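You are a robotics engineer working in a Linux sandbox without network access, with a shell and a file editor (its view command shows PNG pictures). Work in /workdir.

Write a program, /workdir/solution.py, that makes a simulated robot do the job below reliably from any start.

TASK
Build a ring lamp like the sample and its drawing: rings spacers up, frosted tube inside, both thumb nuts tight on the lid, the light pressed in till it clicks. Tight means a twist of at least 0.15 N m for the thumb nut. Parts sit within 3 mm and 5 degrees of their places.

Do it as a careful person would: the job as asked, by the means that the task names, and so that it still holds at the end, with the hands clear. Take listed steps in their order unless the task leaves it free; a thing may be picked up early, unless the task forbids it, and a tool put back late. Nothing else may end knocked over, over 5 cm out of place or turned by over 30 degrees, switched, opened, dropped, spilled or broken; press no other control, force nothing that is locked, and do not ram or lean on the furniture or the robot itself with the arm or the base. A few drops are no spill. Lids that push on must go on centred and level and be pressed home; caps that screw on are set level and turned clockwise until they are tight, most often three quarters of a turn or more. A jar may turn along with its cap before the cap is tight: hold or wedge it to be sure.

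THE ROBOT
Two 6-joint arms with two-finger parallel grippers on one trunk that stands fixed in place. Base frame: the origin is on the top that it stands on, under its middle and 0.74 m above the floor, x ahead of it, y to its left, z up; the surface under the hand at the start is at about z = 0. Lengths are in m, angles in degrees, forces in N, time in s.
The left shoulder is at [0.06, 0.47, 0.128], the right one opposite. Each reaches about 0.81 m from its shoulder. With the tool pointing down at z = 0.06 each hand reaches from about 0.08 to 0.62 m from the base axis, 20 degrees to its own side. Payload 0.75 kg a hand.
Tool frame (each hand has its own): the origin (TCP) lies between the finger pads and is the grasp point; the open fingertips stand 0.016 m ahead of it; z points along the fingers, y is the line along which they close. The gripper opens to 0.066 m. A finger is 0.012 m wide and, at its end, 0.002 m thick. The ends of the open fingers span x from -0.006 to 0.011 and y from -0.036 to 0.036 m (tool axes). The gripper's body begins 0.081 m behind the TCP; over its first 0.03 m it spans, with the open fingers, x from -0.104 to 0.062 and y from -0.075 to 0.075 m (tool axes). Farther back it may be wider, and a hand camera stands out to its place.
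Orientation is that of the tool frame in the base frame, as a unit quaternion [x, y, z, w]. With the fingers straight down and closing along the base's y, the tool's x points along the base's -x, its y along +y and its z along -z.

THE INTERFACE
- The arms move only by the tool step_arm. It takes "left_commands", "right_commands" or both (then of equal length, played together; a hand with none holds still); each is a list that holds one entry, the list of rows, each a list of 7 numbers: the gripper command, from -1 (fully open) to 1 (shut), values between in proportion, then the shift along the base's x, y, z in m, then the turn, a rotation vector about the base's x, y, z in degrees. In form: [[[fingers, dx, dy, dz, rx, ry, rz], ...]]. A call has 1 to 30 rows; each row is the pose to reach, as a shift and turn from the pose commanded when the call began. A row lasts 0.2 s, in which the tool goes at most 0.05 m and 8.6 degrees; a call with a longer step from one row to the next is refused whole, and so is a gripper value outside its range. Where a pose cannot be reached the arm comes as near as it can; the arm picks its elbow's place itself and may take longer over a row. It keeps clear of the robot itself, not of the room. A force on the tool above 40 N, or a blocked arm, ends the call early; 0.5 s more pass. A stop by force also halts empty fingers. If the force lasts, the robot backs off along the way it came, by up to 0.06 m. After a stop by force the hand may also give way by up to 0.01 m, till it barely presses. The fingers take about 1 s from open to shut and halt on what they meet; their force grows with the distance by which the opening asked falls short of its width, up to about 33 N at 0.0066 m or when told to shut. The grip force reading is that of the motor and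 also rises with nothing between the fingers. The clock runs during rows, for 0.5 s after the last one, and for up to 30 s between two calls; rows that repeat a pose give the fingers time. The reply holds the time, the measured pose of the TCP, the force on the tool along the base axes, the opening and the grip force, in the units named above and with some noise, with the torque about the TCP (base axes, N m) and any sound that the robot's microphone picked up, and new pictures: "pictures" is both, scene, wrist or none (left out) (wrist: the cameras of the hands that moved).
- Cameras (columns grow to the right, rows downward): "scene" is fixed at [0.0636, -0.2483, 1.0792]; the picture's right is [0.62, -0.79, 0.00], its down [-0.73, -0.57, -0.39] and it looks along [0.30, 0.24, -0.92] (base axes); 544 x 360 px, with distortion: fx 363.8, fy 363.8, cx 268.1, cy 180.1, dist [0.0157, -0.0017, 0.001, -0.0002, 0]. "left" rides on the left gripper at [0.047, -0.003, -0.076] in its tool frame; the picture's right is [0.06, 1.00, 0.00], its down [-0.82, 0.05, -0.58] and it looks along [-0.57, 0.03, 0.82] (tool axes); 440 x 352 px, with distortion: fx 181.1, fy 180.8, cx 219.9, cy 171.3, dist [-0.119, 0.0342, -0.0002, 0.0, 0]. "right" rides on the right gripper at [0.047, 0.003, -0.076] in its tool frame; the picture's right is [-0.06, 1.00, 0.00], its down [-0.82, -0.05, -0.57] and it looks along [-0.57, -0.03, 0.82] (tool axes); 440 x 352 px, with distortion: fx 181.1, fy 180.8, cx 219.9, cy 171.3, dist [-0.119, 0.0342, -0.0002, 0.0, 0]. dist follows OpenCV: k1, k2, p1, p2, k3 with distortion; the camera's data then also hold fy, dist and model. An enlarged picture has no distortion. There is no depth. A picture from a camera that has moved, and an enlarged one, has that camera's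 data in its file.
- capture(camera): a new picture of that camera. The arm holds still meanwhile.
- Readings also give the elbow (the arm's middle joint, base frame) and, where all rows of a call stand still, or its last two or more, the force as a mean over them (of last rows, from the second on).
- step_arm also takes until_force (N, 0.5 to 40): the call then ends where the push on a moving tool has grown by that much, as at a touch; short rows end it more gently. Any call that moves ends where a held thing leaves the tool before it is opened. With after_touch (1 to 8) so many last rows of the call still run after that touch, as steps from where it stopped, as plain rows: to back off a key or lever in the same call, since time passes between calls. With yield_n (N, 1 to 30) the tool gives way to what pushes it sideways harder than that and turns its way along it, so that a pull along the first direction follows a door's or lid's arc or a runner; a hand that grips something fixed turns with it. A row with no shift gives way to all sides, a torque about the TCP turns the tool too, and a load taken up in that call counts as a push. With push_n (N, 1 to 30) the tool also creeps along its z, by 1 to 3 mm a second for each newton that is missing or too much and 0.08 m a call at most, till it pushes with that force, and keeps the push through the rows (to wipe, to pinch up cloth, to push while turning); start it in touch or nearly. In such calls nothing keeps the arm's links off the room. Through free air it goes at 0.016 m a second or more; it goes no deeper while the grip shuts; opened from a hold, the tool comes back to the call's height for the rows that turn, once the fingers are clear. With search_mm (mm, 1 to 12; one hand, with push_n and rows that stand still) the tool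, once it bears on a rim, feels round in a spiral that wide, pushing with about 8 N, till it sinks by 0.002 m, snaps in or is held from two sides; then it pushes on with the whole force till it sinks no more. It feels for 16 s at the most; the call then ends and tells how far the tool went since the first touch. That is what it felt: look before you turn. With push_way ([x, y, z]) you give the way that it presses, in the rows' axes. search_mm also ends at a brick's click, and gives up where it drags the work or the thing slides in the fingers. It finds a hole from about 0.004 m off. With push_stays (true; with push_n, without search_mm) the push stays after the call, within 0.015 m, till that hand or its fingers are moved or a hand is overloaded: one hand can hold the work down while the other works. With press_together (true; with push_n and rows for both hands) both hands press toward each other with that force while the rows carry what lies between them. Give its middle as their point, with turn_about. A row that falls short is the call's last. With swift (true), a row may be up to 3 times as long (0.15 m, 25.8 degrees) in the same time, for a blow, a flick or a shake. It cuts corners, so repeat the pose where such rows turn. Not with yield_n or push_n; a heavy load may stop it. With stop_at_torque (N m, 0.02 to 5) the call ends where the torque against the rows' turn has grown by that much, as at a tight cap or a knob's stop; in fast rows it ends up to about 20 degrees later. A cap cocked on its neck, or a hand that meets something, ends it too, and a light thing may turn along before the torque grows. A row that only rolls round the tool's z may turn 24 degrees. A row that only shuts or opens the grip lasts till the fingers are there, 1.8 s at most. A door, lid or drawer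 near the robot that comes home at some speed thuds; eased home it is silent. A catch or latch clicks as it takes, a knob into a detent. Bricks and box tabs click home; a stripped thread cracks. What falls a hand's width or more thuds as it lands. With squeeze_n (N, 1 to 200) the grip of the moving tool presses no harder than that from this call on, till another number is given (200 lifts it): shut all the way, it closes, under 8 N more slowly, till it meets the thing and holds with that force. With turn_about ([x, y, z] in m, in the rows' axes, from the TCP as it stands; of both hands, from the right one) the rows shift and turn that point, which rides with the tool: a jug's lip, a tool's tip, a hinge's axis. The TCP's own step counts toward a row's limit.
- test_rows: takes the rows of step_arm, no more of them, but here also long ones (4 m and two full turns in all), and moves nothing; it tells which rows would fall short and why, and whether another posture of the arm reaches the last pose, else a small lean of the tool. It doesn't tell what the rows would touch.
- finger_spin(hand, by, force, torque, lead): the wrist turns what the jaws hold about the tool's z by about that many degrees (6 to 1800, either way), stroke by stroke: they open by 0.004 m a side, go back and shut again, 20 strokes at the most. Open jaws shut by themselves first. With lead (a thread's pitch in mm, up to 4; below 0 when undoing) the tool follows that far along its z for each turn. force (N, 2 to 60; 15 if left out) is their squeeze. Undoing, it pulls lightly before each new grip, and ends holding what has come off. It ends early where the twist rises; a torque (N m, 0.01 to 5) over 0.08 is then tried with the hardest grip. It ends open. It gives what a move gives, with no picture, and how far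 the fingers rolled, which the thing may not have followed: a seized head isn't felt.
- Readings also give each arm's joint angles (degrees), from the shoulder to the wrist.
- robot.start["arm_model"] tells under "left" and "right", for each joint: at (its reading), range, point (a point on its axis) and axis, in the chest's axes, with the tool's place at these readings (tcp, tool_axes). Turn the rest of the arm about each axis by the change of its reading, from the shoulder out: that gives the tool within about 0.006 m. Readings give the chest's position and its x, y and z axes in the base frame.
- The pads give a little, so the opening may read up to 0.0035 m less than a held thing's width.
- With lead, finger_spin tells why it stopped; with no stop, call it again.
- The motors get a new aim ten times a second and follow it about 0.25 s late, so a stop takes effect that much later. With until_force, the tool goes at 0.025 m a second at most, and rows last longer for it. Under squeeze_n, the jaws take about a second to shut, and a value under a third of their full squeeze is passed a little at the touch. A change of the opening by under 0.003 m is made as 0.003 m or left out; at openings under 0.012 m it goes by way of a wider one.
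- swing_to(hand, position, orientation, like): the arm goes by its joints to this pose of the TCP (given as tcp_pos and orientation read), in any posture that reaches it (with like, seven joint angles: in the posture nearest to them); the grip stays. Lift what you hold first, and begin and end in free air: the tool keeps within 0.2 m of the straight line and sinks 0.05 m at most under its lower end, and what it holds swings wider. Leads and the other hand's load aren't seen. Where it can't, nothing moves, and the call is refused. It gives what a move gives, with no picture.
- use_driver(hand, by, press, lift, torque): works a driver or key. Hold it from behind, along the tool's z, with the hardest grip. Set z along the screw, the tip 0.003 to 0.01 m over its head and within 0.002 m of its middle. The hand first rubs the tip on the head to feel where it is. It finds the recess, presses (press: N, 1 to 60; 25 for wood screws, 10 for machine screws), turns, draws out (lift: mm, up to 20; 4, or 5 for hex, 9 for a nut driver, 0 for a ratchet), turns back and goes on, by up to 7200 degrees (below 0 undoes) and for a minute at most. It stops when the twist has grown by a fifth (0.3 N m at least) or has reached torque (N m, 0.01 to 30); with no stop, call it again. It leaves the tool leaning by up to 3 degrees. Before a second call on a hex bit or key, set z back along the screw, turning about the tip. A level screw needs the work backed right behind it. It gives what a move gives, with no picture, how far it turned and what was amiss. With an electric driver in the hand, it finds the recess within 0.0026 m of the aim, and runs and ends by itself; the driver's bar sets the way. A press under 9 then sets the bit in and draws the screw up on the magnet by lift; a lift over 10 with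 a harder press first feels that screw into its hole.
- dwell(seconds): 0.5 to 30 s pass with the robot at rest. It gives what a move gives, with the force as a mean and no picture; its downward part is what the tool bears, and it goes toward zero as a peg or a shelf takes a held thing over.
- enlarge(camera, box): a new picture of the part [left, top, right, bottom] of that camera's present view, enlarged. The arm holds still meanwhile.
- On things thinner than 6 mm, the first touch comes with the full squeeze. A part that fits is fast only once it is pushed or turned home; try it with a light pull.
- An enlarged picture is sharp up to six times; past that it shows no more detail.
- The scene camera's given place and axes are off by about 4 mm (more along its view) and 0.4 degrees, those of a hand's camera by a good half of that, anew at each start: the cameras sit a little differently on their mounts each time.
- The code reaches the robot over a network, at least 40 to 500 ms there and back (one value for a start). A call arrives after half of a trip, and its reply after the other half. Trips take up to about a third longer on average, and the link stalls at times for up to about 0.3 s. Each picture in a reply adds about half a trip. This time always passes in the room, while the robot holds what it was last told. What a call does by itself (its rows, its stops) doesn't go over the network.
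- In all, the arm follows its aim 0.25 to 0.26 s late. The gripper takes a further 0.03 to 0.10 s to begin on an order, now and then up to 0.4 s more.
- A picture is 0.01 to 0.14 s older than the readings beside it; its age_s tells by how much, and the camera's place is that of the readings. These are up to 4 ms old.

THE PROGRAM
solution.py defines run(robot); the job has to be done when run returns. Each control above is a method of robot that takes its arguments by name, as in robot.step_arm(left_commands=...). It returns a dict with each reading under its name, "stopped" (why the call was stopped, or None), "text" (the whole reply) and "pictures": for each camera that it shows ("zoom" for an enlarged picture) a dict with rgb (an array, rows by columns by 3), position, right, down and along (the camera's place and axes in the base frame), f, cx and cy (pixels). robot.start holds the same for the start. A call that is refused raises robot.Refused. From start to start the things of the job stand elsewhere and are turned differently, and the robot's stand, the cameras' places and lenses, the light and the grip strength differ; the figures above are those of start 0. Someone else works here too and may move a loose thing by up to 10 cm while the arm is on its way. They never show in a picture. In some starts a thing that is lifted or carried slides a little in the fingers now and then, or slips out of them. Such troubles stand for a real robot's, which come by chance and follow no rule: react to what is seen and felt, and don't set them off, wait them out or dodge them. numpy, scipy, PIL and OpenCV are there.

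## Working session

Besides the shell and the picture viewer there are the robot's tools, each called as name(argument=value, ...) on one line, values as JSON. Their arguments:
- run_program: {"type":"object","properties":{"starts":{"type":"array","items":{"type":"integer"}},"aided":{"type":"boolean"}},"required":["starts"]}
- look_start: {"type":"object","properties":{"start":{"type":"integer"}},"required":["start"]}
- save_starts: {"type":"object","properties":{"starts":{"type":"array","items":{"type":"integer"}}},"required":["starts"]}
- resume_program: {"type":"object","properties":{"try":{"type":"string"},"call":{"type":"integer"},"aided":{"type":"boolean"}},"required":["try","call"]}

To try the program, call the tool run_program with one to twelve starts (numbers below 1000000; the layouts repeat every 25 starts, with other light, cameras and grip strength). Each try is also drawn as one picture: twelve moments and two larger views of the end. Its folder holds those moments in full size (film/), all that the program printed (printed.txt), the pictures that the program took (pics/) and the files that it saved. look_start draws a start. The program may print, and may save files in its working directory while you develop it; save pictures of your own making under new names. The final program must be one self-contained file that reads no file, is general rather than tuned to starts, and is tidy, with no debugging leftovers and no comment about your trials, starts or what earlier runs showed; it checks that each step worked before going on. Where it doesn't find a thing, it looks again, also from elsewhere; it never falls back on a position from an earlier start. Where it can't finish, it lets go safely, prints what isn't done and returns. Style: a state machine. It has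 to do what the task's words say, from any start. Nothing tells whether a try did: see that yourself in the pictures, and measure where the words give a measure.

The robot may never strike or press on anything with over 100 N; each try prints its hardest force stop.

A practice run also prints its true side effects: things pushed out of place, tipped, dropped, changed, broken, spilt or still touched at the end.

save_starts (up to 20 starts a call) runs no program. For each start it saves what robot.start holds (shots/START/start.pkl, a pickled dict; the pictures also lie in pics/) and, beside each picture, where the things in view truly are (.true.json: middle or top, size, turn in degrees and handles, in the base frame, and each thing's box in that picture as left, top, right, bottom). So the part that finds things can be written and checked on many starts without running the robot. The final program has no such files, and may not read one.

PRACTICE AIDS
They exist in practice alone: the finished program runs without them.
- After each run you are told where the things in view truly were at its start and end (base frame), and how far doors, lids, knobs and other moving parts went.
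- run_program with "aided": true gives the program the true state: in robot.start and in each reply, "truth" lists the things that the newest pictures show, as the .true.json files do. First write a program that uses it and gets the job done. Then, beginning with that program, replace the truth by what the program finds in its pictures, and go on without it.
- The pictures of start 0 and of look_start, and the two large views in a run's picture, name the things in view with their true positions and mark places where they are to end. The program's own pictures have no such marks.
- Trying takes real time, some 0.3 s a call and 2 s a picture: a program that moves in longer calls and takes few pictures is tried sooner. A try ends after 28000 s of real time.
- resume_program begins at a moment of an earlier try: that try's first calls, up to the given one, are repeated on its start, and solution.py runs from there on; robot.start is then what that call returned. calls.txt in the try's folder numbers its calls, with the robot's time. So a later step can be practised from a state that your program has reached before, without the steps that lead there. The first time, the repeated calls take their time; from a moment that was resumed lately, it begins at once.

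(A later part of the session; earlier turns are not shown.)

```bash
cd /workdir; cat src/p2_vision.py
```

```text
# ------------------------------------------------------------------ pictures

MAT_COLOUR = np.array([0.835, 1.0, 0.78])


def loft(*sections):
    """The corners of a convex body, from sections given as (z, x span, y span)."""
    return np.array([(x, y, z) for z, xs, ys in sections for x in xs for y in ys])


FINGER_PARTS = [loft((0.0175, (-0.007, 0.007), (-0.001, 0.003)), (-0.06, (-0.022, 0.0235), (0.001, 0.026))),
                loft((-0.045, (-0.02, 0.026), (0.018, 0.045)), (-0.07, (-0.02, 0.026), (0.001, 0.045)))]


def white_balance(rgb):
    """Gains for the three colours that give the mat its usual hue."""
    pixels = cv2.blur(rgb, (3, 3)).reshape(-1, 3).astype(float)
    mat = pixels[(pixels[:, 1] > pixels[:, 0] + 5) & (pixels[:, 1] > np.maximum(pixels[:, 2], 45))]
    if len(mat) < 2000:
        return np.ones(3)
    return MAT_COLOUR / np.median(mat / mat[:, 1:2], axis=0)


def ramp(values, low, high):
    return np.clip((values - low) / (high - low), 0, 1)


class View:
    """A picture with its lens, the pose it was taken from and what its colours suggest."""

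    def __init__(self, picture, pose, gains):
        self.pose = pose
        self.focal = np.array([picture["f"], picture.get("fy", picture["f"])])
        self.centre = np.array([picture["cx"], picture["cy"]]) - 0.5
        self.distortion = np.array(picture.get("dist", np.zeros(5)), float)
        self.rgb = (picture["rgb"] * gains).astype(np.float32)
        self.size = np.array(self.rgb.shape[1::-1])
        self.clear = np.ones(self.rgb.shape[:2], np.float32)
        self.bloom = 0.0
        self.layers = {}

    def layer(self, name):
        if name not in self.layers:
            r, g, b = cv2.split(cv2.GaussianBlur(self.rgb, (0, 0), 0.6))
            warm, blue = np.log((r + 4) / (g + 4)), np.log((b + 4) / (g + 4))
            green = ramp(-warm, 0.04, 0.11) * ramp(-blue, 0.04, 0.11) * ramp(blue, -0.6, -0.45)
            glow = r - 0.4 * g - 0.4 * b
            self.layers[name] = {
                "glow": lambda: glow,
                "colour": lambda: np.array([r, g, b]),
                "blue": lambda: b,
                "dark": lambda: -g,
                "rim": lambda: ramp(b / np.maximum(cv2.morphologyEx(b, cv2.MORPH_OPEN, np.ones((7, 7))), 8), 1.05, 1.2)
                * ramp(blue, -0.33, -0.23) * (1 - green),
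                "wood": lambda: ramp(warm - blue, 0.3, 0.45) * ramp(warm, -0.04, 0.03) * ramp(r, 45, 65) * ramp(
                    glow / np.maximum(cv2.dilate(glow, np.ones((5, 5))), 1), 0.35, 0.6),
                "mat": lambda: green,
                "brass": lambda: ramp(warm, -0.06, 0.0) * ramp(r, 50, 70) * np.maximum(
                    ramp(-blue, 0.4, 0.6), ramp(r, 215, 240)),
                "grey": lambda: (1 - green) * ramp(blue, -0.3, -0.2),
                "spot": lambda: ramp(r / np.maximum(cv2.morphologyEx(r, cv2.MORPH_OPEN, self.probe()), 8), 1.2, 1.45),
            }[name]().astype(np.float32)
        return self.layers[name]

    def probe(self):
        """A patch somewhat wider than the pale spot on the light."""
        width = int(np.clip(0.02 * self.focal[0] / max(self.pose.p[2] - LIGHT_HEIGHT, 0.05), 5, 60)) | 1
        return np.ones((width, width), np.uint8)

    def project(self, points, pose=None):
        pose = pose or self.pose
        local = (np.asarray(points) - pose.p) @ pose.R
        flat = local[..., :2] / np.maximum(local[..., 2:], 0.2 * np.linalg.norm(local, axis=-1, keepdims=True))
        r2 = (flat ** 2).sum(-1, keepdims=True)
        k1, k2, p1, p2, k3 = self.distortion
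        skew = 2 * flat.prod(-1, keepdims=True) * (p1, p2) + (r2 + 2 * flat ** 2) * (p2, p1)
        return (flat * (1 + r2 * (k1 + r2 * (k2 + r2 * k3))) + skew) * self.focal + self.centre

    def rays(self, pixels):
        matrix = np.array([[self.focal[0], 0, self.centre[0]], [0, self.focal[1], self.centre[1]], [0, 0, 1]])
        flat = cv2.undistortPoints(np.asarray(pixels, float).reshape(-1, 1, 2), matrix, self.distortion)[:, 0]
        return np.c_[flat, np.ones(len(flat))]

    def sample(self, image, pixels):
        return ndimage.map_coordinates(image, np.moveaxis(pixels[..., ::-1], -1, 0), order=1)

    def shows(self, point):
        """Whether a point lies in the picture and is seen from well above."""
        pixel = self.project(point)
        return unit(self.pose.p - point)[2] > 0.5 and (pixel > 0).all() and (pixel < self.size).all()

    def hide(self, points):
        """Leave out the part of the picture that a convex thing covers."""
        hull = cv2.convexHull(np.clip(self.project(points), -9999, 9999).astype(np.int32))
        cv2.fillConvexPoly(self.clear, hull, 0.0)

    def hide_fingers(self, tool, opening):
        for part, side in itertools.product(FINGER_PARTS, (-1, 1)):
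            self.hide(tool.place((part + (0, opening / 2, 0)) * (1, side, 1)))

    def trace(self, outline, pose, reach):
        """Find the picture's edges within so many pixels of an outline."""
        found = [self.trace_curve(curve, pose, layer, reach) for layer, curve in outline.items()]
        return Edges(*map(np.concatenate, zip(*found)))

    def trace_curve(self, curve, pose, layer, reach):
        """Seek across a curve for where the layer falls off outward, or the colour changes in any way."""
        points, outward, along = pose.place(curve[0]), curve[1] @ pose.R.T, curve[2] @ pose.R.T
        pixels = self.project(points)
        normals = unit((self.project(points + 1e-4 * along) - pixels)[:, ::-1] * (1, -1))
        normals *= np.sign(((self.project(points + 1e-4 * outward) - pixels) * normals).sum(1))[:, None]
        steps = np.arange(-np.ceil(reach) - 1.5, np.ceil(reach) + 1.6, 0.5)
        lines = pixels[:, None] + normals[:, None] * steps[:, None]
        profile = np.array([self.sample(plane, lines) for plane in self.layer(layer).reshape(-1, *self.clear.shape)])
        drop, steps = profile[..., :-4] - profile[..., 4:], steps[2:-2]
        drop = np.linalg.norm(drop, axis=0) if layer == "colour" else drop[0]
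        best = 1 + np.argmax((drop * np.exp(-0.3 * (steps / reach) ** 2))[:, 1:-1], axis=1)
        before, peak, after = (drop[np.arange(len(best)), best + k] for k in (-1, 0, 1))
        offsets = steps[best] + 0.25 * np.clip((after - before) / np.maximum(2 * peak - before - after, 1e-6), -2, 2)
        seen = self.sample(self.clear, lines).min(axis=1) > 0.9
        found = seen & (peak > 9) & (peak >= np.maximum(before, after))
        return curve[0][found], (pixels + normals * offsets[:, None])[found], normals[found], seen


@dataclass
class Edges:
    """Points of an outline, and the picture's edges that were found for them."""
    points: np.ndarray
    pixels: np.ndarray
    normals: np.ndarray
    seen: np.ndarray

    def misses(self, view, pose, camera=None):
        return ((view.project(pose.place(self.points), camera) - self.pixels) * self.normals).sum(1)


# ------------------------------------------------------------------ outlines
# An outline names, for each layer of a picture, the curves that show in it.

def circle(radius, count, centre=(0, 0, 0), hole=False):
    """A curve: points, the way out of the material at each, and the edge's direction."""
    angles = np.arange(count) * 2 * np.pi / count
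    out = np.c_[np.cos(angles), np.sin(angles), np.zeros(count)]
    return np.array([centre + radius * out, -out if hole else out, cross(UP, out)])


def joined(*curves):
    return np.concatenate(curves, axis=1)


def moved(curve, shift):
    return np.array([curve[0] + shift, curve[1], curve[2]])


def bore_of(kind):
    return LID_BORE if kind == "lid" else RING_BORE


def plate_outline(kind, holes=False):
    """The upper face of a ring or the lid. Its rod holes lie on the x axis."""
    curves = [circle(PLATE_RADIUS[kind], 72), circle(bore_of(kind), 48, hole=True)]
    if holes:
        curves += [circle(HOLE_RADIUS, 16, (side * ROD_OFFSET, 0, 0), hole=True) for side in (-1, 1)]
    return {"glow": joined(*curves)}


def rod_sides(camera, floor=0.0, inner=-1.0, outer=BASE_RADIUS, rods=(-1, 1)):
    """The rods' sides, as far as a camera sees them against the plate at the height floor above the base."""
    heights = np.arange(floor + 0.003, ROD_LENGTH - 0.001, 0.0015)
    curves = [np.zeros((3, 0, 3))]
    for rod, side in itertools.product(rods, (-1, 1)):
        axis = heights[:, None] * UP + (rod * ROD_OFFSET, 0, 0)
        across = side * unit(cross(UP, axis - camera))
        points = axis + 1.1 * ROD_RADIUS * across
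        behind = camera + (points - camera) * (camera[2] - floor) / np.maximum(camera[2] - points[:, 2:], 1e-3)
        radius = np.hypot(behind[:, 0], behind[:, 1])
        backed = (radius > inner + 0.004) & (radius < outer - 0.004)
        curves.append(np.array([points, -across, 0 * points + UP])[:, backed])
    return joined(*curves)


def base_outline(camera):
    return {"glow": joined(circle(BASE_RADIUS, 72), rod_sides(camera))}


def drum_border(camera, radius, height, count=48, foot=True):
    """What a camera sees of the border of a cylinder whose top lies at the origin."""
    rim = circle(radius, count)
    far = ((camera - rim[0]) * rim[1]).sum(1) < 0
    if far.all():
        return rim
    depths = np.linspace(0.1, 0.9, int(height / min(0.003, radius / 2)))[:, None] * height * UP
    spread = np.arccos(radius / np.hypot(*camera[:2]))
    outs = [heading(np.arctan2(camera[1], camera[0]) + side * spread) for side in (-1, 1)]
    return joined(rim[:, far], moved(rim[:, ~far & foot], -height * UP),
                  *[[radius * out - depths, 0 * depths + out, 0 * depths + UP] for out in outs])


def tube_outline(camera):
    return {"blue": joined(drum_border(camera, TUBE_RADIUS, TUBE_LENGTH), TUBE_END)}


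def light_outline(camera):
    head = moved(drum_border(camera + 0.001 * UP, LIGHT_RADIUS, LIGHT_HEAD - 0.001), -0.001 * UP)
    return {"dark": joined(head, circle(LIGHT_SPOT, 32, hole=True))}


TUBE_END = circle(TUBE_BORE, 48, hole=True)
NUT_FACE = joined(circle(NUT_RADIUS, 48), circle(ROD_RADIUS, 24, hole=True))
OUTLINES = {**{kind: plate_outline(kind, holes=True) for kind in PLATE_RADIUS},
            "base": base_outline, "tube": tube_outline, "nut": {"colour": NUT_FACE}, "light": light_outline}


def jacobian_of(function, count, step=1e-6):
    base = function(np.zeros(count))
    return base, np.transpose([(function(step * e) - base) / step for e in np.eye(count)])


@dataclass
class Fit:
    pose: Pose
    share: float
    count: int


def fit_pose(views, outline, pose, spread, reach=0.004):
    """Move a pose until its outline lies on the pictures' edges.

    spread tells how far it may go along and about the base axes; reach, how far
    from the outline the first edges are sought. The outline may be a function of
    the camera's place in the thing's own axes. Each of several views may be a little off by itself.
    """
    start, slack = pose, np.zeros((len(views), 3))
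    spread = np.r_[spread, 0.3, np.full(slack.size, 0.001 if len(views) > 1 else 1e-6)]
    for narrowing in (1, 0.6, 0.3, 0.15, 0.05, 0.05):
        traced = []
        for view, shift in zip(views, slack):
            width = max(2.0, narrowing * reach * view.focal[0] / np.linalg.norm(view.pose.p - pose.p))
            shape = outline(pose.inverse().place(view.pose.p)) if callable(outline) else outline
            traced.append((view, shift, view.trace(shape, pose.shifted(shift), width), width))
        scale = np.array([0.25 * width for _, _, edges, width in traced for _ in edges.points])
        if len(scale) < 8:
            return Fit(pose, 0.0, 0)
        misses, J = jacobian_of(lambda x: np.concatenate(
            [e.misses(v, pose.nudged(x).shifted(shift)) + v.bloom + x[6] for v, shift, e, _ in traced]), 7)
        J = np.c_[J, block_diag(*np.split(J[:, :3], np.cumsum([len(e.points) for _, _, e, _ in traced])[:-1]))]
        moved, step = np.r_[start.twist_to(pose), 0, slack.ravel()], np.zeros(len(spread))
        for _ in range(5):
            weights = 1 / (1 + ((misses + J @ step) / scale) ** 2) ** 2 / scale ** 2
            step = -np.linalg.solve((J.T * weights) @ J + np.diag(spread ** -2),
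                                    (J.T * weights) @ misses + moved / spread ** 2)
        pose, slack = pose.nudged(step), slack + step[7:].reshape(-1, 3)
    good = int((np.abs(misses + J @ step) < 0.8).sum())
    return Fit(pose, good / max(1, sum(e.seen.sum() for _, _, e, _ in traced)), good)


def seek(views, outline, pose, spread, radius):
    """Like fit_pose, for a thing that may lie this far off: it starts from places all round, the nearest first."""
    best = Fit(pose, 0.0, 0)
    for k in range(int((radius / 0.002) ** 2) + 1):
        fit = fit_pose(views, outline, pose.shifted(0.002 * np.sqrt(k) * heading(2.4 * k)), spread)
        best = max(best, fit, key=lambda f: f.count)
        if best.share > 0.65:
            break
    return best


FLAT = np.array([0.02, 0.02, 1e-6, 1e-6, 1e-6, 1e-6])
FLAT_TURNING = np.array([0.02, 0.02, 1e-6, 1e-6, 1e-6, 0.2])
UPRIGHT = np.array([0.02, 0.02, 0.02, 1e-6, 1e-6, 1e-6])
FREE = np.array([0.02, 0.02, 0.02, 0.2, 0.2, 0.2])


def hole_yaw(views, pose):
    """The turn of a plate about its own axis that puts its rod holes on two dark spots."""
    angles = np.arange(-90, 90) * DEG
    ring = np.stack([ROD_OFFSET * np.c_[np.cos(angles + a), np.sin(angles + a), 0 * angles] for a in (0, np.pi)])
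    spot, around = circle(0.55 * HOLE_RADIUS, 8)[0], circle(1.7 * HOLE_RADIUS, 12)[0]
    total, weight = np.zeros((2, 180)), np.full((2, 180), 1e-6)
    for view in views:
        inner, outer = (view.project(pose.place(ring[:, :, None] + s)) for s in (spot, around))
        seen = view.sample(view.clear, outer).min(-1) > 0.9
        face = np.percentile(view.sample(view.layer("glow"), outer), 25, axis=-1)
        total += seen * (1 - np.percentile(view.sample(view.layer("glow"), inner), 80, axis=-1)
                         / np.maximum(face, 20)) * (face > 20)
        weight += seen
    score = ndimage.gaussian_filter1d((total / weight).sum(0), 1.5, mode="wrap")
    return angles[np.argmax(score)]


def rod_yaw(views, pose):
    """The turn of the base that puts its rods on two dark lines."""
    def darkness(angle):
        turned, drops = pose @ level(0, 0, 0, angle), []
        for view in views:
            points, inward, _ = rod_sides(turned.inverse().place(view.pose.p))
            beside, on = (view.project(turned.place(points + k * ROD_RADIUS * inward)) for k in (-0.8, 1))
            drops.append((view.sample(view.layer("glow"), beside) - view.sample(view.layer("glow"), on))
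                         * (view.sample(view.clear, on) > 0.9))
        return np.concatenate(drops).sum()

    return max(np.arange(0, 180, 2) * DEG, key=darkness)


# ----------------------------------------------------------------- detection

CELL = 0.002
AREA = (0.04, 0.70, -0.66, 0.68)


def plate_zones(kind, top=PLATE_THICKNESS):
    inner, outer = bore_of(kind), PLATE_RADIUS[kind]
    return [("wood", False, top, 0, inner - 0.004), ("wood", True, top, inner + 0.002, inner + 0.008),
            ("wood", True, top, outer - 0.006, outer - 0.002), ("wood", False, top, outer + 0.002, outer + 0.006)]


# Each kind is a set of bands round its middle: (layer, expected there, height, inner radius, outer radius).
# The first band lies on the thing's top.
PATTERNS = {kind: plate_zones(kind) for kind in PLATE_RADIUS}
PATTERNS["base"] = [("wood", True, BASE_TOP, 0, 0.022), ("wood", True, BASE_TOP, 0.044, 0.053),
                    ("wood", False, BASE_TOP, 0.059, 0.065)]
PATTERNS["nut"] = [("brass", True, NUT_HEIGHT, 0.005, 0.0095), ("brass", False, NUT_HEIGHT, 0.016, 0.021),
                   ("mat", True, NUT_HEIGHT, 0.022, 0.03)]
PATTERNS["light"] = [("grey", True, LIGHT_HEIGHT, 0, 0.015), ("spot", True, LIGHT_HEIGHT, 0, 0.004),
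                     ("spot", False, LIGHT_HEIGHT, 0.01, 0.014), ("mat", True, LIGHT_HEIGHT, 0.026, 0.036)]
PATTERNS["tube"] = [("rim", True, TUBE_LENGTH, 0.0217, 0.0237), ("rim", False, TUBE_LENGTH, 0, 0.017),
                    ("grey", True, 0.09, 0, 0.018), ("grey", True, 0.03, 0, 0.018)]


def band(inner, outer):
    half = int(outer / CELL) + 1
    radius = np.hypot(*np.mgrid[-half:half + 1, -half:half + 1]) * CELL
    kernel = ((radius >= inner) & (radius <= outer)).astype(np.float32)
    return kernel / kernel.sum()


def top_view(views, layer, height, area):
    """A layer of the pictures laid on a level plane, and how well each cell was seen."""
    x, y = np.meshgrid(np.arange(area[0], area[1], CELL), np.arange(area[2], area[3], CELL), indexing="ij")
    cells = np.stack([x, y, np.full_like(x, height)], -1)
    total, weight = np.zeros(x.shape, np.float32), np.zeros(x.shape, np.float32)
    for view in views:
        pixels = view.project(cells).astype(np.float32)
        steep = unit(view.pose.p - cells)[..., 2]
        seen = cv2.remap(view.clear, pixels, None, cv2.INTER_LINEAR) * ramp(steep, 0.5, 1.0) ** 2
        total += seen * cv2.remap(view.layer(layer), pixels, None, cv2.INTER_LINEAR)
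        weight += seen
    return total / np.maximum(weight, 1e-6), (weight > 0.003).astype(np.float32)


def detect(views, kinds, area=AREA, least=0.6):
    """The things of these kinds in the pictures, best first, as (score, kind, pose of the top)."""
    maps, found = {}, []
    for kind in kinds:
        scores = []
        for layer, expected, height, inner, outer in PATTERNS[kind]:
            if (layer, height) not in maps:
                maps[layer, height] = top_view(views, layer, height, area)
            image, seen = maps[layer, height]
            cover = cv2.filter2D(seen, -1, band(inner, outer), borderType=cv2.BORDER_CONSTANT)
            mean = cv2.filter2D(image * seen, -1, band(inner, outer), borderType=cv2.BORDER_CONSTANT)
            mean /= np.maximum(cover, 1e-3)
            scores.append((mean if expected else 1 - mean) * (cover > 0.55))
        score = 0.7 * np.min(scores, axis=0) + 0.3 * np.mean(scores, axis=0)
        for i, j in np.argwhere((score > least) & (score == ndimage.maximum_filter(score, 9))):
            top = level(area[0] + i * CELL, area[2] + j * CELL, PATTERNS[kind][0][2])
            found.append((float(score[i, j]), kind, top))
    kept = []
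    for candidate in sorted(found, key=lambda c: -c[0]):
        if all(apart(candidate[2].p, other[2].p) > 0.022 for other in kept):
            kept.append(candidate)
    return kept


def around(point, radius):
    return point[0] - radius, point[0] + radius, point[1] - radius, point[1] + radius


# --------------------------------------------------------------- calibration

def levelled(view):
    """The camera's pose, tipped so that the rings' bores come out round and of the right size."""
    mask = (view.layer("wood") > 0.5).astype(np.uint8)
    contours, family = cv2.findContours(mask, cv2.RETR_CCOMP, cv2.CHAIN_APPROX_NONE)
    bores = [c[:, 0] for c, f in zip(contours, family[0] if contours else []) if f[3] >= 0 and len(c) > 40]
    bores = [view.rays(c[::len(c) // 20]) for c in bores if view.sample(view.clear, c).min() > 0.9]

    def score(pose):
        total = 0.0
        for rays in bores:
            rays = rays @ pose.R.T
            if unit(rays)[:, 2].max() > -0.4:
                continue
            points = rays[:, :2] / rays[:, 2:] * (PLATE_THICKNESS - pose.p[2])
            middle = np.linalg.lstsq(np.c_[2 * points, np.ones(len(points))], (points ** 2).sum(1), rcond=None)[0]
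            misfit = np.mean((np.linalg.norm(points - middle[:2], axis=1) - RING_BORE - 0.0005) ** 2)
            total += 1 / (1 + misfit / 0.0012 ** 2)
        return total

    best = view.pose
    for step, span in ((3 * DEG, 4), (DEG, 2), (0.3 * DEG, 2)):
        tips = itertools.product(np.arange(-span, span + 1) * step, repeat=2)
        best = max((best.nudged(np.array([0, 0, 0, a, b, 0])) for a, b in tips), key=score)
    return best


@dataclass
class Sighting:
    """A calibration picture: whose it is, the joint readings, and the edges of each landmark in it."""
    chain: Chain
    q: np.ndarray
    view: View
    edges: dict


def adjust(chains, sightings, landmarks, tolerance):
    """One step of fitting the arms' errors and the landmarks' places to all edges at once."""
    size = len(Chain.SPREAD)
    spread = np.r_[np.tile(Chain.SPREAD, len(chains)), np.full(2 * len(landmarks), 0.1)]
    H = np.diag(spread ** -2)
    g = np.r_[np.concatenate([c.errors for c in chains]), np.zeros(2 * len(landmarks))] / spread ** 2
    slack = np.diag(np.repeat([0.0002, 0.03 * DEG], 3) ** -2)
    for s in sightings:
        chain, load = s.chain, s.chain.load(s.q)
        camera = chain.actual(s.q) @ chain.lens()
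        _, motion = jacobian_of(lambda e: camera.twist_to(
            chain.actual(s.q, chain.errors + e, load) @ chain.lens(chain.errors + e)), size)
        first = size * chains.index(chain)
        local_H, local_g = np.zeros((len(g) + 6,) * 2), np.zeros(len(g) + 6)
        for index, edges in s.edges.items():
            misses, J = jacobian_of(lambda x: edges.misses(s.view, landmarks[index][1], camera.nudged(x)), 6)
            misses = misses + chain.errors[Chain.BLOOM]
            rows = np.zeros((len(misses), len(local_g)))
            rows[:, first:first + size], rows[:, first + Chain.BLOOM], rows[:, -6:] = J @ motion, 1, J
            column = size * len(chains) + 2 * index
            rows[:, column:column + 2] = -J[:, :2]
            weights = 1 / (1 + (misses / tolerance) ** 2) ** 2 / tolerance ** 2
            local_H += (rows.T * weights) @ rows
            local_g += (rows.T * weights) @ misses
        give = local_H[:-6, -6:] @ np.linalg.inv(local_H[-6:, -6:] + slack)
        H += local_H[:-6, :-6] - give @ local_H[-6:, :-6]
        g += local_g[:-6] - give @ local_g[-6:]
    step = -np.linalg.solve(H * np.outer(spread, spread), g * spread) * spread
    for k, chain in enumerate(chains):
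        chain.errors = chain.errors + step[k * size:(k + 1) * size]
    for index, (_, pose) in enumerate(landmarks):
        pose.p[:2] += step[size * len(chains) + 2 * index:][:2]
    for s in sightings:
        s.view.pose, s.view.bloom = s.chain.actual(s.q) @ s.chain.lens(), s.chain.errors[Chain.BLOOM]


def calibrate(chains, sightings):
    """Learn the arms' errors from pictures of the rings. Returns the share of edges that then fit."""
    bore = {"glow": circle(RING_BORE, 48, hole=True)}
    for rough in (True, False):
        landmarks = []
        for s in sightings:
            s.edges = {}
            if rough:
                s.view.pose = levelled(s.view)
            for _, kind, pose in detect([s.view], RING_RADIUS, around(s.view.pose.p, 0.4), 0.75):
                outline = bore if rough else plate_outline(kind)
                fit = fit_pose([s.view], outline, pose, FLAT)
                near = [i for i, (k, p) in enumerate(landmarks)
                        if apart(p.p, fit.pose.p) < (0.08 if k == kind else 0.045)]
                if fit.count > 20:
                    landmarks += [] if near else [(kind, fit.pose)]
                    s.edges[near[0] if near else len(landmarks) - 1] = s.view.trace(outline, fit.pose, 3)
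        for tolerance in (40, 20, 10, 5, 3, 2, 1):
            adjust(chains, sightings, landmarks, tolerance)
    return refine(chains, sightings)


def refine(chains, sightings):
    """Improve a rough calibration with all rings in all pictures."""
    landmarks = [(kind, pose) for _, kind, pose in detect([s.view for s in sightings], PLATE_RADIUS, least=0.75)]
    for reach, tolerance in ((4, 1.5), (3, 0.7), (2, 0.4), (2, 0.4)):
        for s in sightings:
            s.edges = {i: s.view.trace(plate_outline(kind), pose, reach)
                       for i, (kind, pose) in enumerate(landmarks) if unit(s.view.pose.p - pose.p)[2] > 0.55}
            s.edges = {i: e for i, e in s.edges.items() if len(e.points) > 30}
        adjust(chains, sightings, landmarks, tolerance)
    shares = []
    for chain in chains:
        misses = [e.misses(s.view, landmarks[i][1]) + s.view.bloom
                  for s in sightings if s.chain is chain for i, e in s.edges.items()]
        shares.append(np.mean(np.abs(np.concatenate(misses)) < 0.5) if len(misses) > 8 else 0.0)
    return min(shares)
```

```bash
cd /workdir; cat src/p3_arm.py src/p4_plan.py
```

```text
# -------------------------------------------------------------------- motion

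SAFE_HEIGHT, TURNING_X = 0.2, 0.41


class Setback(Exception):
    """A step did not go as it should."""


def eased(count):
    """Shares of a way, from rest to rest."""
    return (1 - np.cos(np.pi * np.arange(1, count + 1) / count)) / 2


class Arm:
    """Moves one arm to real poses, allowing for its errors and its sag."""

    SAG = np.array([0, 0.17, 0.17, 0.2, 0.2, 0]) * DEG

    def __init__(self, robot, hand):
        self.robot, self.hand = robot, hand
        self.side = 1 if hand == "left" else -1
        self.chain = Chain(robot.start, hand)
        self.gains = white_balance(robot.start["pictures"][hand]["rgb"])
        self.grip = -1.0
        self.snapped = False
        self.read(robot.start)
        self.goal = self.q
        self.aim = self.aim_for(self.q)

    def read(self, reply):
        rough = np.array(reply[f"{self.hand}_joint angles"])[JOINTS] * DEG
        self.q = self.chain.solve(read_pose(reply, self.hand), rough, self.chain.nominal, False)[0]
        self.opening = reply[f"{self.hand}_gripper_width"]
        self.force = np.array(reply[f"{self.hand}_wrist_force"])
        self.snapped |= any(sound in str(reply.get("heard")) for sound in ("snap", "click"))
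        self.reply = reply

    @property
    def tool(self):
        return self.chain.actual(self.q)

    def station(self, x, y, z, yaw=0, roll=0, pitch=0):
        """A pose of the tool on this arm's own side, with its angles in degrees."""
        turns = turn((0, pitch * DEG, 0)) @ turn((roll * self.side * DEG, 0, 0)) @ turn(yaw * self.side * DEG * UP)
        return Pose((x, y * self.side, z), turns @ DOWN)

    def joints(self, target):
        q = self.chain.joints_for(target)
        if q is None:
            raise Setback(f"a place is out of the {self.hand} arm's reach")
        return q

    def aim_for(self, q):
        """The pose to command so that the arm sags to these joint angles."""
        return self.chain.nominal(q - self.SAG * self.chain.load(q))

    def play(self, aims, **options):
        """Command these poses one after another. Tells whether a twist that was watched for ended them."""
        aims = list(aims)
        while aims:
            rows, origin = [], self.aim
            while aims and len(rows) < 30 and np.linalg.norm(origin.twist_to(self.aim)[3:]) < 150 * DEG:
                step = self.aim.twist_to(aims[0])
                excess = max(np.linalg.norm(step[:3]) / 0.048, np.linalg.norm(step[3:]) / (8.4 * DEG))
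                self.aim = aims.pop(0) if excess <= 1 else self.aim.nudged(step / np.ceil(excess))
                twist = origin.twist_to(self.aim)
                rows.append([float(v) for v in (self.grip, *twist[:3], *twist[3:] / DEG)])
            chosen = {name: value for name, value in options.items() if name != "pictures" or not aims}
            self.read(self.robot.step_arm(**{f"{self.hand}_commands": [rows]}, **chosen))
            if self.reply["stopped"]:
                self.goal, self.aim = self.q, self.aim_for(self.q)
                note("stop", self.reply["stopped"])  # dev
                if "stop_at_torque" in options and "torque" in self.reply["stopped"]:
                    return True
                raise Setback(f"the {self.hand} arm stopped: {self.reply['stopped']}")
        return False

    def way_to(self, target, speed, start):
        """Joint angles, one set for each row, that take the tool straight to a target."""
        first, end = self.chain.actual(start), self.joints(target)
        rows = max(np.linalg.norm(target.p - first.p) / (0.2 * speed), np.abs(end - start).max() / (5 * DEG))
        way = []
        for share in eased(int(rows) + 2) if rows > 0.02 else [1]:
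            q = start + share * (end - start)
            pose = Pose(first.p + share * (target.p - first.p), self.chain.actual(q).R)
            way.append(self.chain.solve(pose, q)[0])
        return way

    def move(self, *targets, speed=0.15, rest=1, **options):
        way = [self.goal]
        for target in targets:
            way += self.way_to(target, speed, way[-1])
        self.goal = way[-1]
        self.play([self.aim_for(q) for q in way[1:] + rest * way[-1:]], **options)

    def travel(self, *targets, **options):
        """Move high over the bench, and turn only well in front of the drawing and the sample."""
        ends = (self.chain.actual(self.goal), targets[0])
        self.move(*[Pose((TURNING_X, *end.p[1:]), end.R) for end in ends if end.p[0] > TURNING_X], *targets, **options)

    def settle(self, target, tolerance, tries=5):
        """Correct the aim until the tool stands at the target."""
        for _ in range(tries):
            miss = self.tool.twist_to(target)
            if np.hypot(*miss[:2]) < tolerance and abs(miss[2]) < tolerance:
                break
            self.play([self.aim.nudged(0.8 * miss)] * 2)

    def slide(self, shift, step=0.004, rest=1, **options):
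        """Shift the present aim along a straight line."""
        count = int(np.linalg.norm(shift) / step) + 1
        start, first, aims = self.goal, self.chain.actual(self.goal), []
        for share in np.arange(1, count + 1) / count:
            self.goal = self.chain.solve(first.shifted(share * np.array(shift)), self.goal, bounded=False)[0]
            aims.append(self.aim.nudged(self.aim_for(start).twist_to(self.aim_for(self.goal))))
        self.play(aims + rest * aims[-1:], **options)

    def rise(self, height):
        """Go straight up to this height, where the tool is lower."""
        if self.tool.p[2] < height:
            self.slide((height + 0.005 - self.tool.p[2]) * UP, step=0.008)

    def roll(self, angle, step=8 * DEG, sink=0.0, **options):
        """Roll the wrist to this angle, counted clockwise, with the rest of the arm at ease where it stands."""
        start, end = self.q, self.chain.solve(self.tool.shifted(-sink * UP), self.q, bounded=False)[0]
        end[5] = angle * np.sign(self.chain.axes[5] @ self.chain.tool.R[:, 2])
        shares = np.linspace(0, 1, int(abs(end[5] - start[5]) / step) + 2)
        self.goal = end
        return self.play([self.aim_for(start + share * (end - start)) for share in [*shares[1:], 1, 1]], **options)

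    def swing(self, goal):
        """Go to joint angles by an absolute command, which also tells what the arm's present aim is."""
        aim = self.aim_for(goal)
        self.read(self.robot.swing_to(
            hand=self.hand, position=aim.p.tolist(), orientation=Rotation.from_matrix(aim.R).as_quat().tolist(),
            like=np.insert(goal / DEG, 2, 0).tolist()))
        self.goal, self.aim = goal, aim

    def ask_opening(self, opening):
        """Set the opening that the fingers take with the next move."""
        self.grip = float(np.clip(1 - 2 * opening / FULL_OPENING, -1, 1))

    def set_fingers(self, opening, rows=6, **options):
        self.ask_opening(opening)
        self.play([self.aim] * rows, **options)

    def view(self):
        """The picture that came with the last reply."""
        view = View(self.reply["pictures"][self.hand], self.tool @ self.chain.lens(), self.gains)
        view.bloom, view.tool, view.q = self.chain.errors[Chain.BLOOM], self.tool, self.q
        view.hide_fingers(view.tool, self.opening)
        return view

    def look(self):
        self.play([self.aim], pictures="wrist")
        if self.hand not in self.reply["pictures"]:  # dev
            note("no picture at rest"); self.reply["pictures"] = self.robot.capture(camera=self.hand)["pictures"]  # dev
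        return self.view()

    def look_from(self, *poses):
        self.travel(*poses, rest=3, pictures="wrist")
        return self.view()


# ------------------------------------------------------------ parts and places

@dataclass(eq=False)
class Part:
    """A thing of some kind, and the pose of its top."""
    kind: str
    pose: Pose


def fit_loose(views, kind, pose, radius):
    """The pose of a part that stands on the bench within this distance of a place."""
    if kind == "base":
        pose = seek(views, {"glow": circle(BASE_RADIUS, 72)}, pose, FLAT, radius).pose
        return fit_pose(views, base_outline, pose @ level(0, 0, 0, rod_yaw(views, pose)), FLAT_TURNING)
    spread = np.array([0.02, 0.02, 0.002, 0.01, 0.01, 1e-6]) if len(views) == 1 else FLAT
    if kind not in PLATE_RADIUS:
        return seek(views, OUTLINES[kind], pose, spread, radius)
    pose = seek(views, plate_outline(kind), pose, spread, radius).pose
    return fit_pose(views, OUTLINES[kind], pose @ level(0, 0, 0, hole_yaw(views, pose)), np.r_[spread[:5], 0.1])


def recognise(views, kinds):
    """The parts of these kinds that the pictures show on the bench, best first."""
    found = []
    for score, kind, pose in detect(views, kinds, least=0.42):
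        near = sorted((view for view in views if view.shows(pose.p)), key=lambda view: view.pose.p[2] / unit(view.pose.p - pose.p)[2] ** 2)
        if not near or any(apart(part.pose.p, pose.p) < 0.8 * (RADIUS[kind] + RADIUS[part.kind]) for part in found):
            continue
        if score > 0.68 or kind in ("tube", "light"):
            fit = fit_loose(near[:5], kind, pose, 0.004)
            if fit.share > 0.35: note("seen", kind, round(score, 2), pp(fit.pose), round(fit.share, 2), fit.count)  # dev
            found += [Part(kind, fit.pose)] if fit.share > 0.55 and fit.count > 30 else []
    return found


def fit_held(view, kind, pose):
    """The pose of a part in the fingers. The tube's lean is told by its far end, seen through it."""
    turning = 0.1 if kind in PLATE_RADIUS else 1e-6
    top = seek([view], OUTLINES[kind], pose, [0.01, 0.01, 0.005, turning, turning, turning], 0.008)
    if kind != "tube":
        return top
    foot = fit_pose([view], {"dark": TUBE_END}, top.pose @ level(0, 0, -TUBE_LENGTH), FLAT, 0.012)
    axes = turn(cross(top.pose.R[:, 2], unit(top.pose.p - foot.pose.p))) @ top.pose.R
    note("foot", round(foot.share, 2))  # dev
    return Fit(Pose(top.pose.p, axes), top.share, top.count) if foot.share > 0.55 else top


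# The lamp's parts in their order, in the axes of the base's top. The rods lie on its x axis.
LID_TOP = len(RING_ORDER) * RING_PITCH + PLATE_THICKNESS
STEPS = [*(Part(kind, level(0, 0, i * RING_PITCH + PLATE_THICKNESS)) for i, kind in enumerate(RING_ORDER)),
         Part("tube", level(0, 0, TUBE_LENGTH)),
         Part("lid", level(0, 0, LID_TOP)),
         *(Part("nut", level(side * ROD_OFFSET, 0, LID_TOP + NUT_HEIGHT)) for side in (1, -1)),
         Part("light", level(0, 0, LID_TOP + LIGHT_HEAD))]


def face_outline(plate):
    """The face of a plate in the lamp. The lowest ring's near rim does not show against the base."""
    face = plate_outline(plate.kind)["glow"]
    return lambda camera: {"glow": face[:, (((camera - face[0]) * face[1]).sum(1) > 0.015) | (plate is not STEPS[0])]}


def lamp_outline(steps):
    """The lamp with these parts on it: its uppermost plate, and its rods or the nuts on them."""
    plate = ([Part("base", Pose())] + [step for step in steps if step.kind in PLATE_RADIUS])[-1]
    nuts = [moved(NUT_FACE, step.pose.p) for step in steps if step.kind == "nut"]
    height, rods = plate.pose.p[2], (1, -1)[len(nuts):]
    tips = [np.array([rod * ROD_OFFSET, 0, ROD_LENGTH - 0.0007]) for rod in rods]

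    def outline(camera):
        ends = joined(*nuts, *[moved(drum_border(camera - tip, ROD_RADIUS, min(0.022, tip[2] - height), 12, False), tip)
                               for tip in tips])
        if plate.kind == "base":
            return {**base_outline(camera), "colour": ends}
        inner, outer = bore_of(plate.kind), PLATE_RADIUS[plate.kind]
        face = circle(outer, 72) if len(steps) == len(STEPS) else face_outline(plate)(camera - height * UP)["glow"]
        return {"glow": joined(moved(face, height * UP), rod_sides(camera, height, inner, outer, rods)), "colour": ends}

    return outline


def fit_lamp(views, steps, pose):
    """The pose of the lamp, which may have been shoved and turned a little."""
    outline = lamp_outline(steps)
    pose = seek(views, outline, pose, FLAT_TURNING, 0.02).pose
    fits = {angle: fit_pose(views, outline, pose @ level(0, 0, 0, angle * DEG), FLAT_TURNING)
            for angle in range(-24, 25, 3)}
    return fits[max(fits, key=lambda angle: fits[angle].count - abs(angle) / 3)]


def mouth_of(step):
    """The pose in which a part just touches what it goes onto or into."""
    floor = {"tube": LID_TOP - RING_PITCH, "light": LID_TOP}.get(step.kind, ROD_LENGTH)
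    return level(*step.pose.p[:2], floor + HEIGHT[step.kind])


def fit_placed(views, step, lamp):
    """The pose of a part that was left on the lamp, anywhere between its seat and its mouth."""
    outline = face_outline(step) if step.kind in PLATE_RADIUS else OUTLINES[step.kind]
    outline = {"blue": TUBE_END} if step.kind == "tube" else outline
    spread = FREE if step.kind in PLATE_RADIUS else UPRIGHT
    best = Fit(lamp, 0.0, 0)
    for height in np.arange(0, mouth_of(step).p[2] - step.pose.p[2] + 0.004, 0.004):
        best = max(best, fit_pose(views, outline, (lamp @ step.pose).shifted(height * UP), spread), key=lambda f: f.count)
        if best.share > 0.65:
            break
    return best


def drum_points(radius, height, step=0.004):
    """Points on the top and the side of a cylinder whose top lies at the origin."""
    rings = [(r, 0) for r in np.arange(step / 2, radius, step)] + [(radius, z) for z in np.arange(0, height, step)]
    return np.concatenate([circle(r, int(2 * np.pi * r / step) + 3, -z * UP)[0] for r, z in rings])


def points_of(part):
    points = drum_points(RADIUS[part.kind], HEIGHT[part.kind])
    if part.kind == "base":
        rod = drum_points(ROD_RADIUS, ROD_LENGTH)
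        points = np.concatenate([points] + [rod + (side * ROD_OFFSET, 0, ROD_LENGTH) for side in (-1, 1)])
    return part.pose.place(points)


def fixture_points():
    """The front of the drawing, its stand and the sample, and the robot's own posts."""
    y, z = np.mgrid[-0.25:0.42:0.008, 0:0.4:0.008].reshape(2, -1)
    card = y > -0.03
    front = np.c_[np.where(card, 0.543 + 0.45 * np.maximum(z - 0.09, 0), 0.555), y, z]
    feet = (np.abs(y - 0.04) < 0.02) | (np.abs(y - 0.35) < 0.02)
    posts = [drum_points(radius, height, 0.008) + (x, y, height) for x, y, radius, height in (
        (0, 0, 0.06, 0.4), (0.06, 0.47, 0.06, 0.17), (0.06, -0.47, 0.06, 0.17),
        (0.06, 0.47, 0.1, 0.02), (0.06, -0.47, 0.1, 0.02))]
    return np.concatenate([front[np.where(card, feet | (z > 0.075), z < 0.24)], *posts])


FIXTURES = fixture_points()


# ------------------------------------------------------------------- planning

HOVER = 0.04


def block(x, y, z):
    return loft((z[0], x, y), (z[1], x, y))


HAND_BODY = [block((-0.023, 0.023), (-0.078, 0.078), (-0.073, -0.1)),
             block((0.02, 0.065), (-0.012, 0.012), (-0.072, -0.095)),
             block((-0.116, 0), (-0.028, 0.028), (-0.096, -0.142)),
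             block((-0.042, 0.042), (-0.042, 0.042), (-0.1, -0.23))]


class Shape:
    """Convex bodies that move with the tool."""

    def __init__(self, bodies):
        self.faces = [np.unique(ConvexHull(body).equations.round(6), axis=0) for body in bodies]
        corners = np.concatenate(bodies)
        self.low, self.high = corners.min(0) - 0.02, corners.max(0) + 0.02

    @classmethod
    def of_hand(cls, opening):
        return cls(HAND_BODY + [(part + (0, opening / 2, 0)) * (1, side, 1)
                                for part in FINGER_PARTS for side in (-1, 1)])

    @classmethod
    def of_part(cls, kind, held):
        rim = circle(RADIUS[kind], 16)[0]
        return cls([held.place(np.concatenate([rim, rim - HEIGHT[kind] * UP]))])

    def clearance(self, way, points):
        """How near the bodies come to the points on a way of straight lines (0.02 m at most)."""
        least = 0.02
        for start, end in zip(way, way[1:] or way):
            for place in np.linspace(start.p, end.p, int(np.linalg.norm(end.p - start.p) / 0.015) + 2):
                local = (points - place) @ start.R
                local = local[((local > self.low) & (local < self.high)).all(1)]
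                for faces in self.faces if len(local) else []:
                    least = min(least, (local @ faces[:, :3].T + faces[:, 3]).max(1).min())
                if least < 0:
                    return least
        return least


@dataclass
class Grasp:
    """The tool's pose in a part's axes, the width that it grips, and how little it is liked."""
    tool: Pose
    width: float
    cost: float

    @property
    def opening(self):
        return min(self.width + 0.018, FULL_OPENING)


def leaning(lean):
    """The tool's axes, closing along x and leaning about it, and how far its tips then reach below the TCP."""
    return turn((lean, 0, 0)) @ turn(np.pi / 2 * UP) @ DOWN, FINGERTIP * np.cos(lean) + 0.006 * abs(np.sin(lean))


def grasps_for(kind):
    """Plates are taken by their wall, best astride a rod hole; the other parts from outside."""
    grasps = []
    if kind in PLATE_RADIUS:
        inner, outer = bore_of(kind), PLATE_RADIUS[kind]
        for angle, flip, lean in itertools.product(range(-75, 91, 15), (0, np.pi), range(-40, 41, 10)):
            axes, tips = leaning(lean * DEG)
            tool = Pose((0, -(FINGERTIP - 0.004) * axes[1, 2], tips - PLATE_THICKNESS + 0.001), axes)
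            tool = level(0, 0, 0, angle * DEG) @ level((inner + outer) / 2, 0, 0, flip) @ tool
            grasps.append(Grasp(tool, outer - inner, abs(angle) / 60 + (lean / 20) ** 2))
    else:
        depth, liked = {"tube": (0.018, -30), "nut": (0.0135, 0), "light": (0.017, 0)}[kind]
        for lean in range(-45, 46, 5):
            axes, tips = leaning(lean * DEG)
            tool = Pose((0, -(axes @ (PAD_MIDDLE, 0, FINGERTIP - 0.008))[1], tips - depth), axes)
            grasps.append(Grasp(tool, 2 * RADIUS[kind], ((lean - liked) / 15) ** 2))
    return sorted(grasps, key=lambda grasp: grasp.cost)


GRASPS = {step.kind: grasps_for(step.kind) for step in STEPS}


def turns_of(kind, pose):
    """The poses of a part that look alike."""
    return [pose @ level(0, 0, 0, angle * DEG) for angle in range(0, 360, 180 if kind in PLATE_RADIUS else 15)]


def raised(pose, height):
    return Pose((*pose.p[:2], max(height, pose.p[2])), pose.R)


def strain(arm, poses):
    """How awkward the arm stands in these poses; infinite where it can't."""
    worst = 0.0
    for pose in poses:
        q = arm.chain.joints_for(pose)
        if q is None:
            return np.inf
        worst = max(worst, (max(50 * DEG - q[2], 0) / (25 * DEG)) ** 2 + 0.3 * (q[5] / np.pi) ** 2 + (q[3] / 2) ** 2)
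    return worst


def crowding(gap):
    return np.inf if gap < 0.002 else 2 * (max(0.012 - gap, 0) / 0.01) ** 2


@dataclass
class Route:
    """Where a part lies or goes, the tool's way from there up to a safe height, and its cost."""
    pose: Pose
    way: list
    cost: float


NO_ROUTE = Route(Pose(), [], np.inf)


def route_from_bench(arm, kind, poses, grasp, obstacles):
    """The best way to take a part off the bench with this grasp, or to set it down there."""
    hand, load = Shape.of_hand(grasp.opening), Shape.of_part(kind, grasp.tool.inverse())
    obstacles = obstacles[np.linalg.norm(obstacles - poses[0].p, axis=1) < 0.4]
    best = NO_ROUTE
    for pose in poses:
        tool = pose @ grasp.tool
        above = tool.shifted(HOVER * UP)
        if tool.place(np.concatenate(HAND_BODY))[:, 2].min() < 0.012 or strain(arm, [above]) >= best.cost:
            continue
        near = crowding(hand.clearance([tool, above], obstacles))
        for pull in (0, 0.025, 0.05, 0.1) if near < best.cost else ():
            back = above.shifted(pull * unit((arm.chain.shoulder - tool.p) * (1, 0.5, 0)))
            way = [back, raised(back, SAFE_HEIGHT + max(tool.p[2] - 0.02, 0))]
            cost = near + 4 * pull + strain(arm, [tool, *way])
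            if (cost < best.cost and load.clearance(way, obstacles) > 0.006
                    and hand.clearance([above, *way], obstacles) > 0.006):
                best = Route(pose, way, cost)
    return best


def route_to_lamp(arm, step, lamp, grasp, obstacles):
    """The best way to bring a part over its place in the lamp, by way of a pose from which that place shows."""
    hand, best = Shape.of_hand(grasp.width + 0.012), NO_ROUTE
    depth = min(mouth_of(step).p[2] - step.pose.p[2] - 0.008, 0.08 if step.kind == "tube" else 0.02)
    for mouth in turns_of(step.kind, lamp @ mouth_of(step)):
        tool = mouth @ grasp.tool
        way = [tool.shifted((ROD_LENGTH + 0.025 + HEIGHT[step.kind] - mouth_of(step).p[2]) * UP)]
        if step.kind == "tube":
            way.append(way[0].shifted(0.11 * unit((arm.chain.shoulder - tool.p) * (1, 1, 0))))
        elif step.kind not in PLATE_RADIUS:
            way.append(way[0].shifted(-1.5 * RADIUS[step.kind] * unit(tool.R[:, 0] * (1, 1, 0))))
        cost = strain(arm, way)
        if cost < best.cost:
            cost += crowding(hand.clearance([tool.shifted(-depth * UP), tool], obstacles))
        if cost < best.cost:
            best = Route(mouth, way, cost)
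    return best


@dataclass(eq=False)
class Plan:
    arm: Arm
    part: Part
    grasp: Grasp
    source: Route
    target: Route
    doubt: float

    @property
    def cost(self):
        return self.grasp.cost + self.source.cost + self.target.cost + self.doubt

    @property
    def to_lamp(self):
        return self.target.pose.p[2] > BASE_TOP + ROD_LENGTH


def upright_over(arm, point, contact):
    """The most upright pose within easy reach that brings a point of the tool to a point of the room."""
    bearing = np.arctan2(*(point - arm.chain.shoulder)[1::-1])
    axes = [turn(bearing * UP) @ turn((0, -lean * DEG, 0)) @ DOWN for lean in range(0, 30, 2)]
    poses = [Pose(point - R @ contact, R) for R in axes]
    return min(poses, key=lambda pose: strain(arm, [pose.shifted(0.03 * UP)]) + pose.tilt / (8 * DEG))


def viewpoint(arm, point, azimuth, tip, distance):
    """The tool's pose that shows a point clear of the fingers, seen from this bearing and this far off the vertical."""
    axes = turn(azimuth * UP) @ turn((0, tip - 22 * DEG, 0)) @ turn(np.pi * UP) @ DOWN
    camera = point + distance * (np.sin(tip) * heading(azimuth) + np.cos(tip) * UP)
    return Pose(camera - axes @ arm.chain.mount.p, axes)
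```

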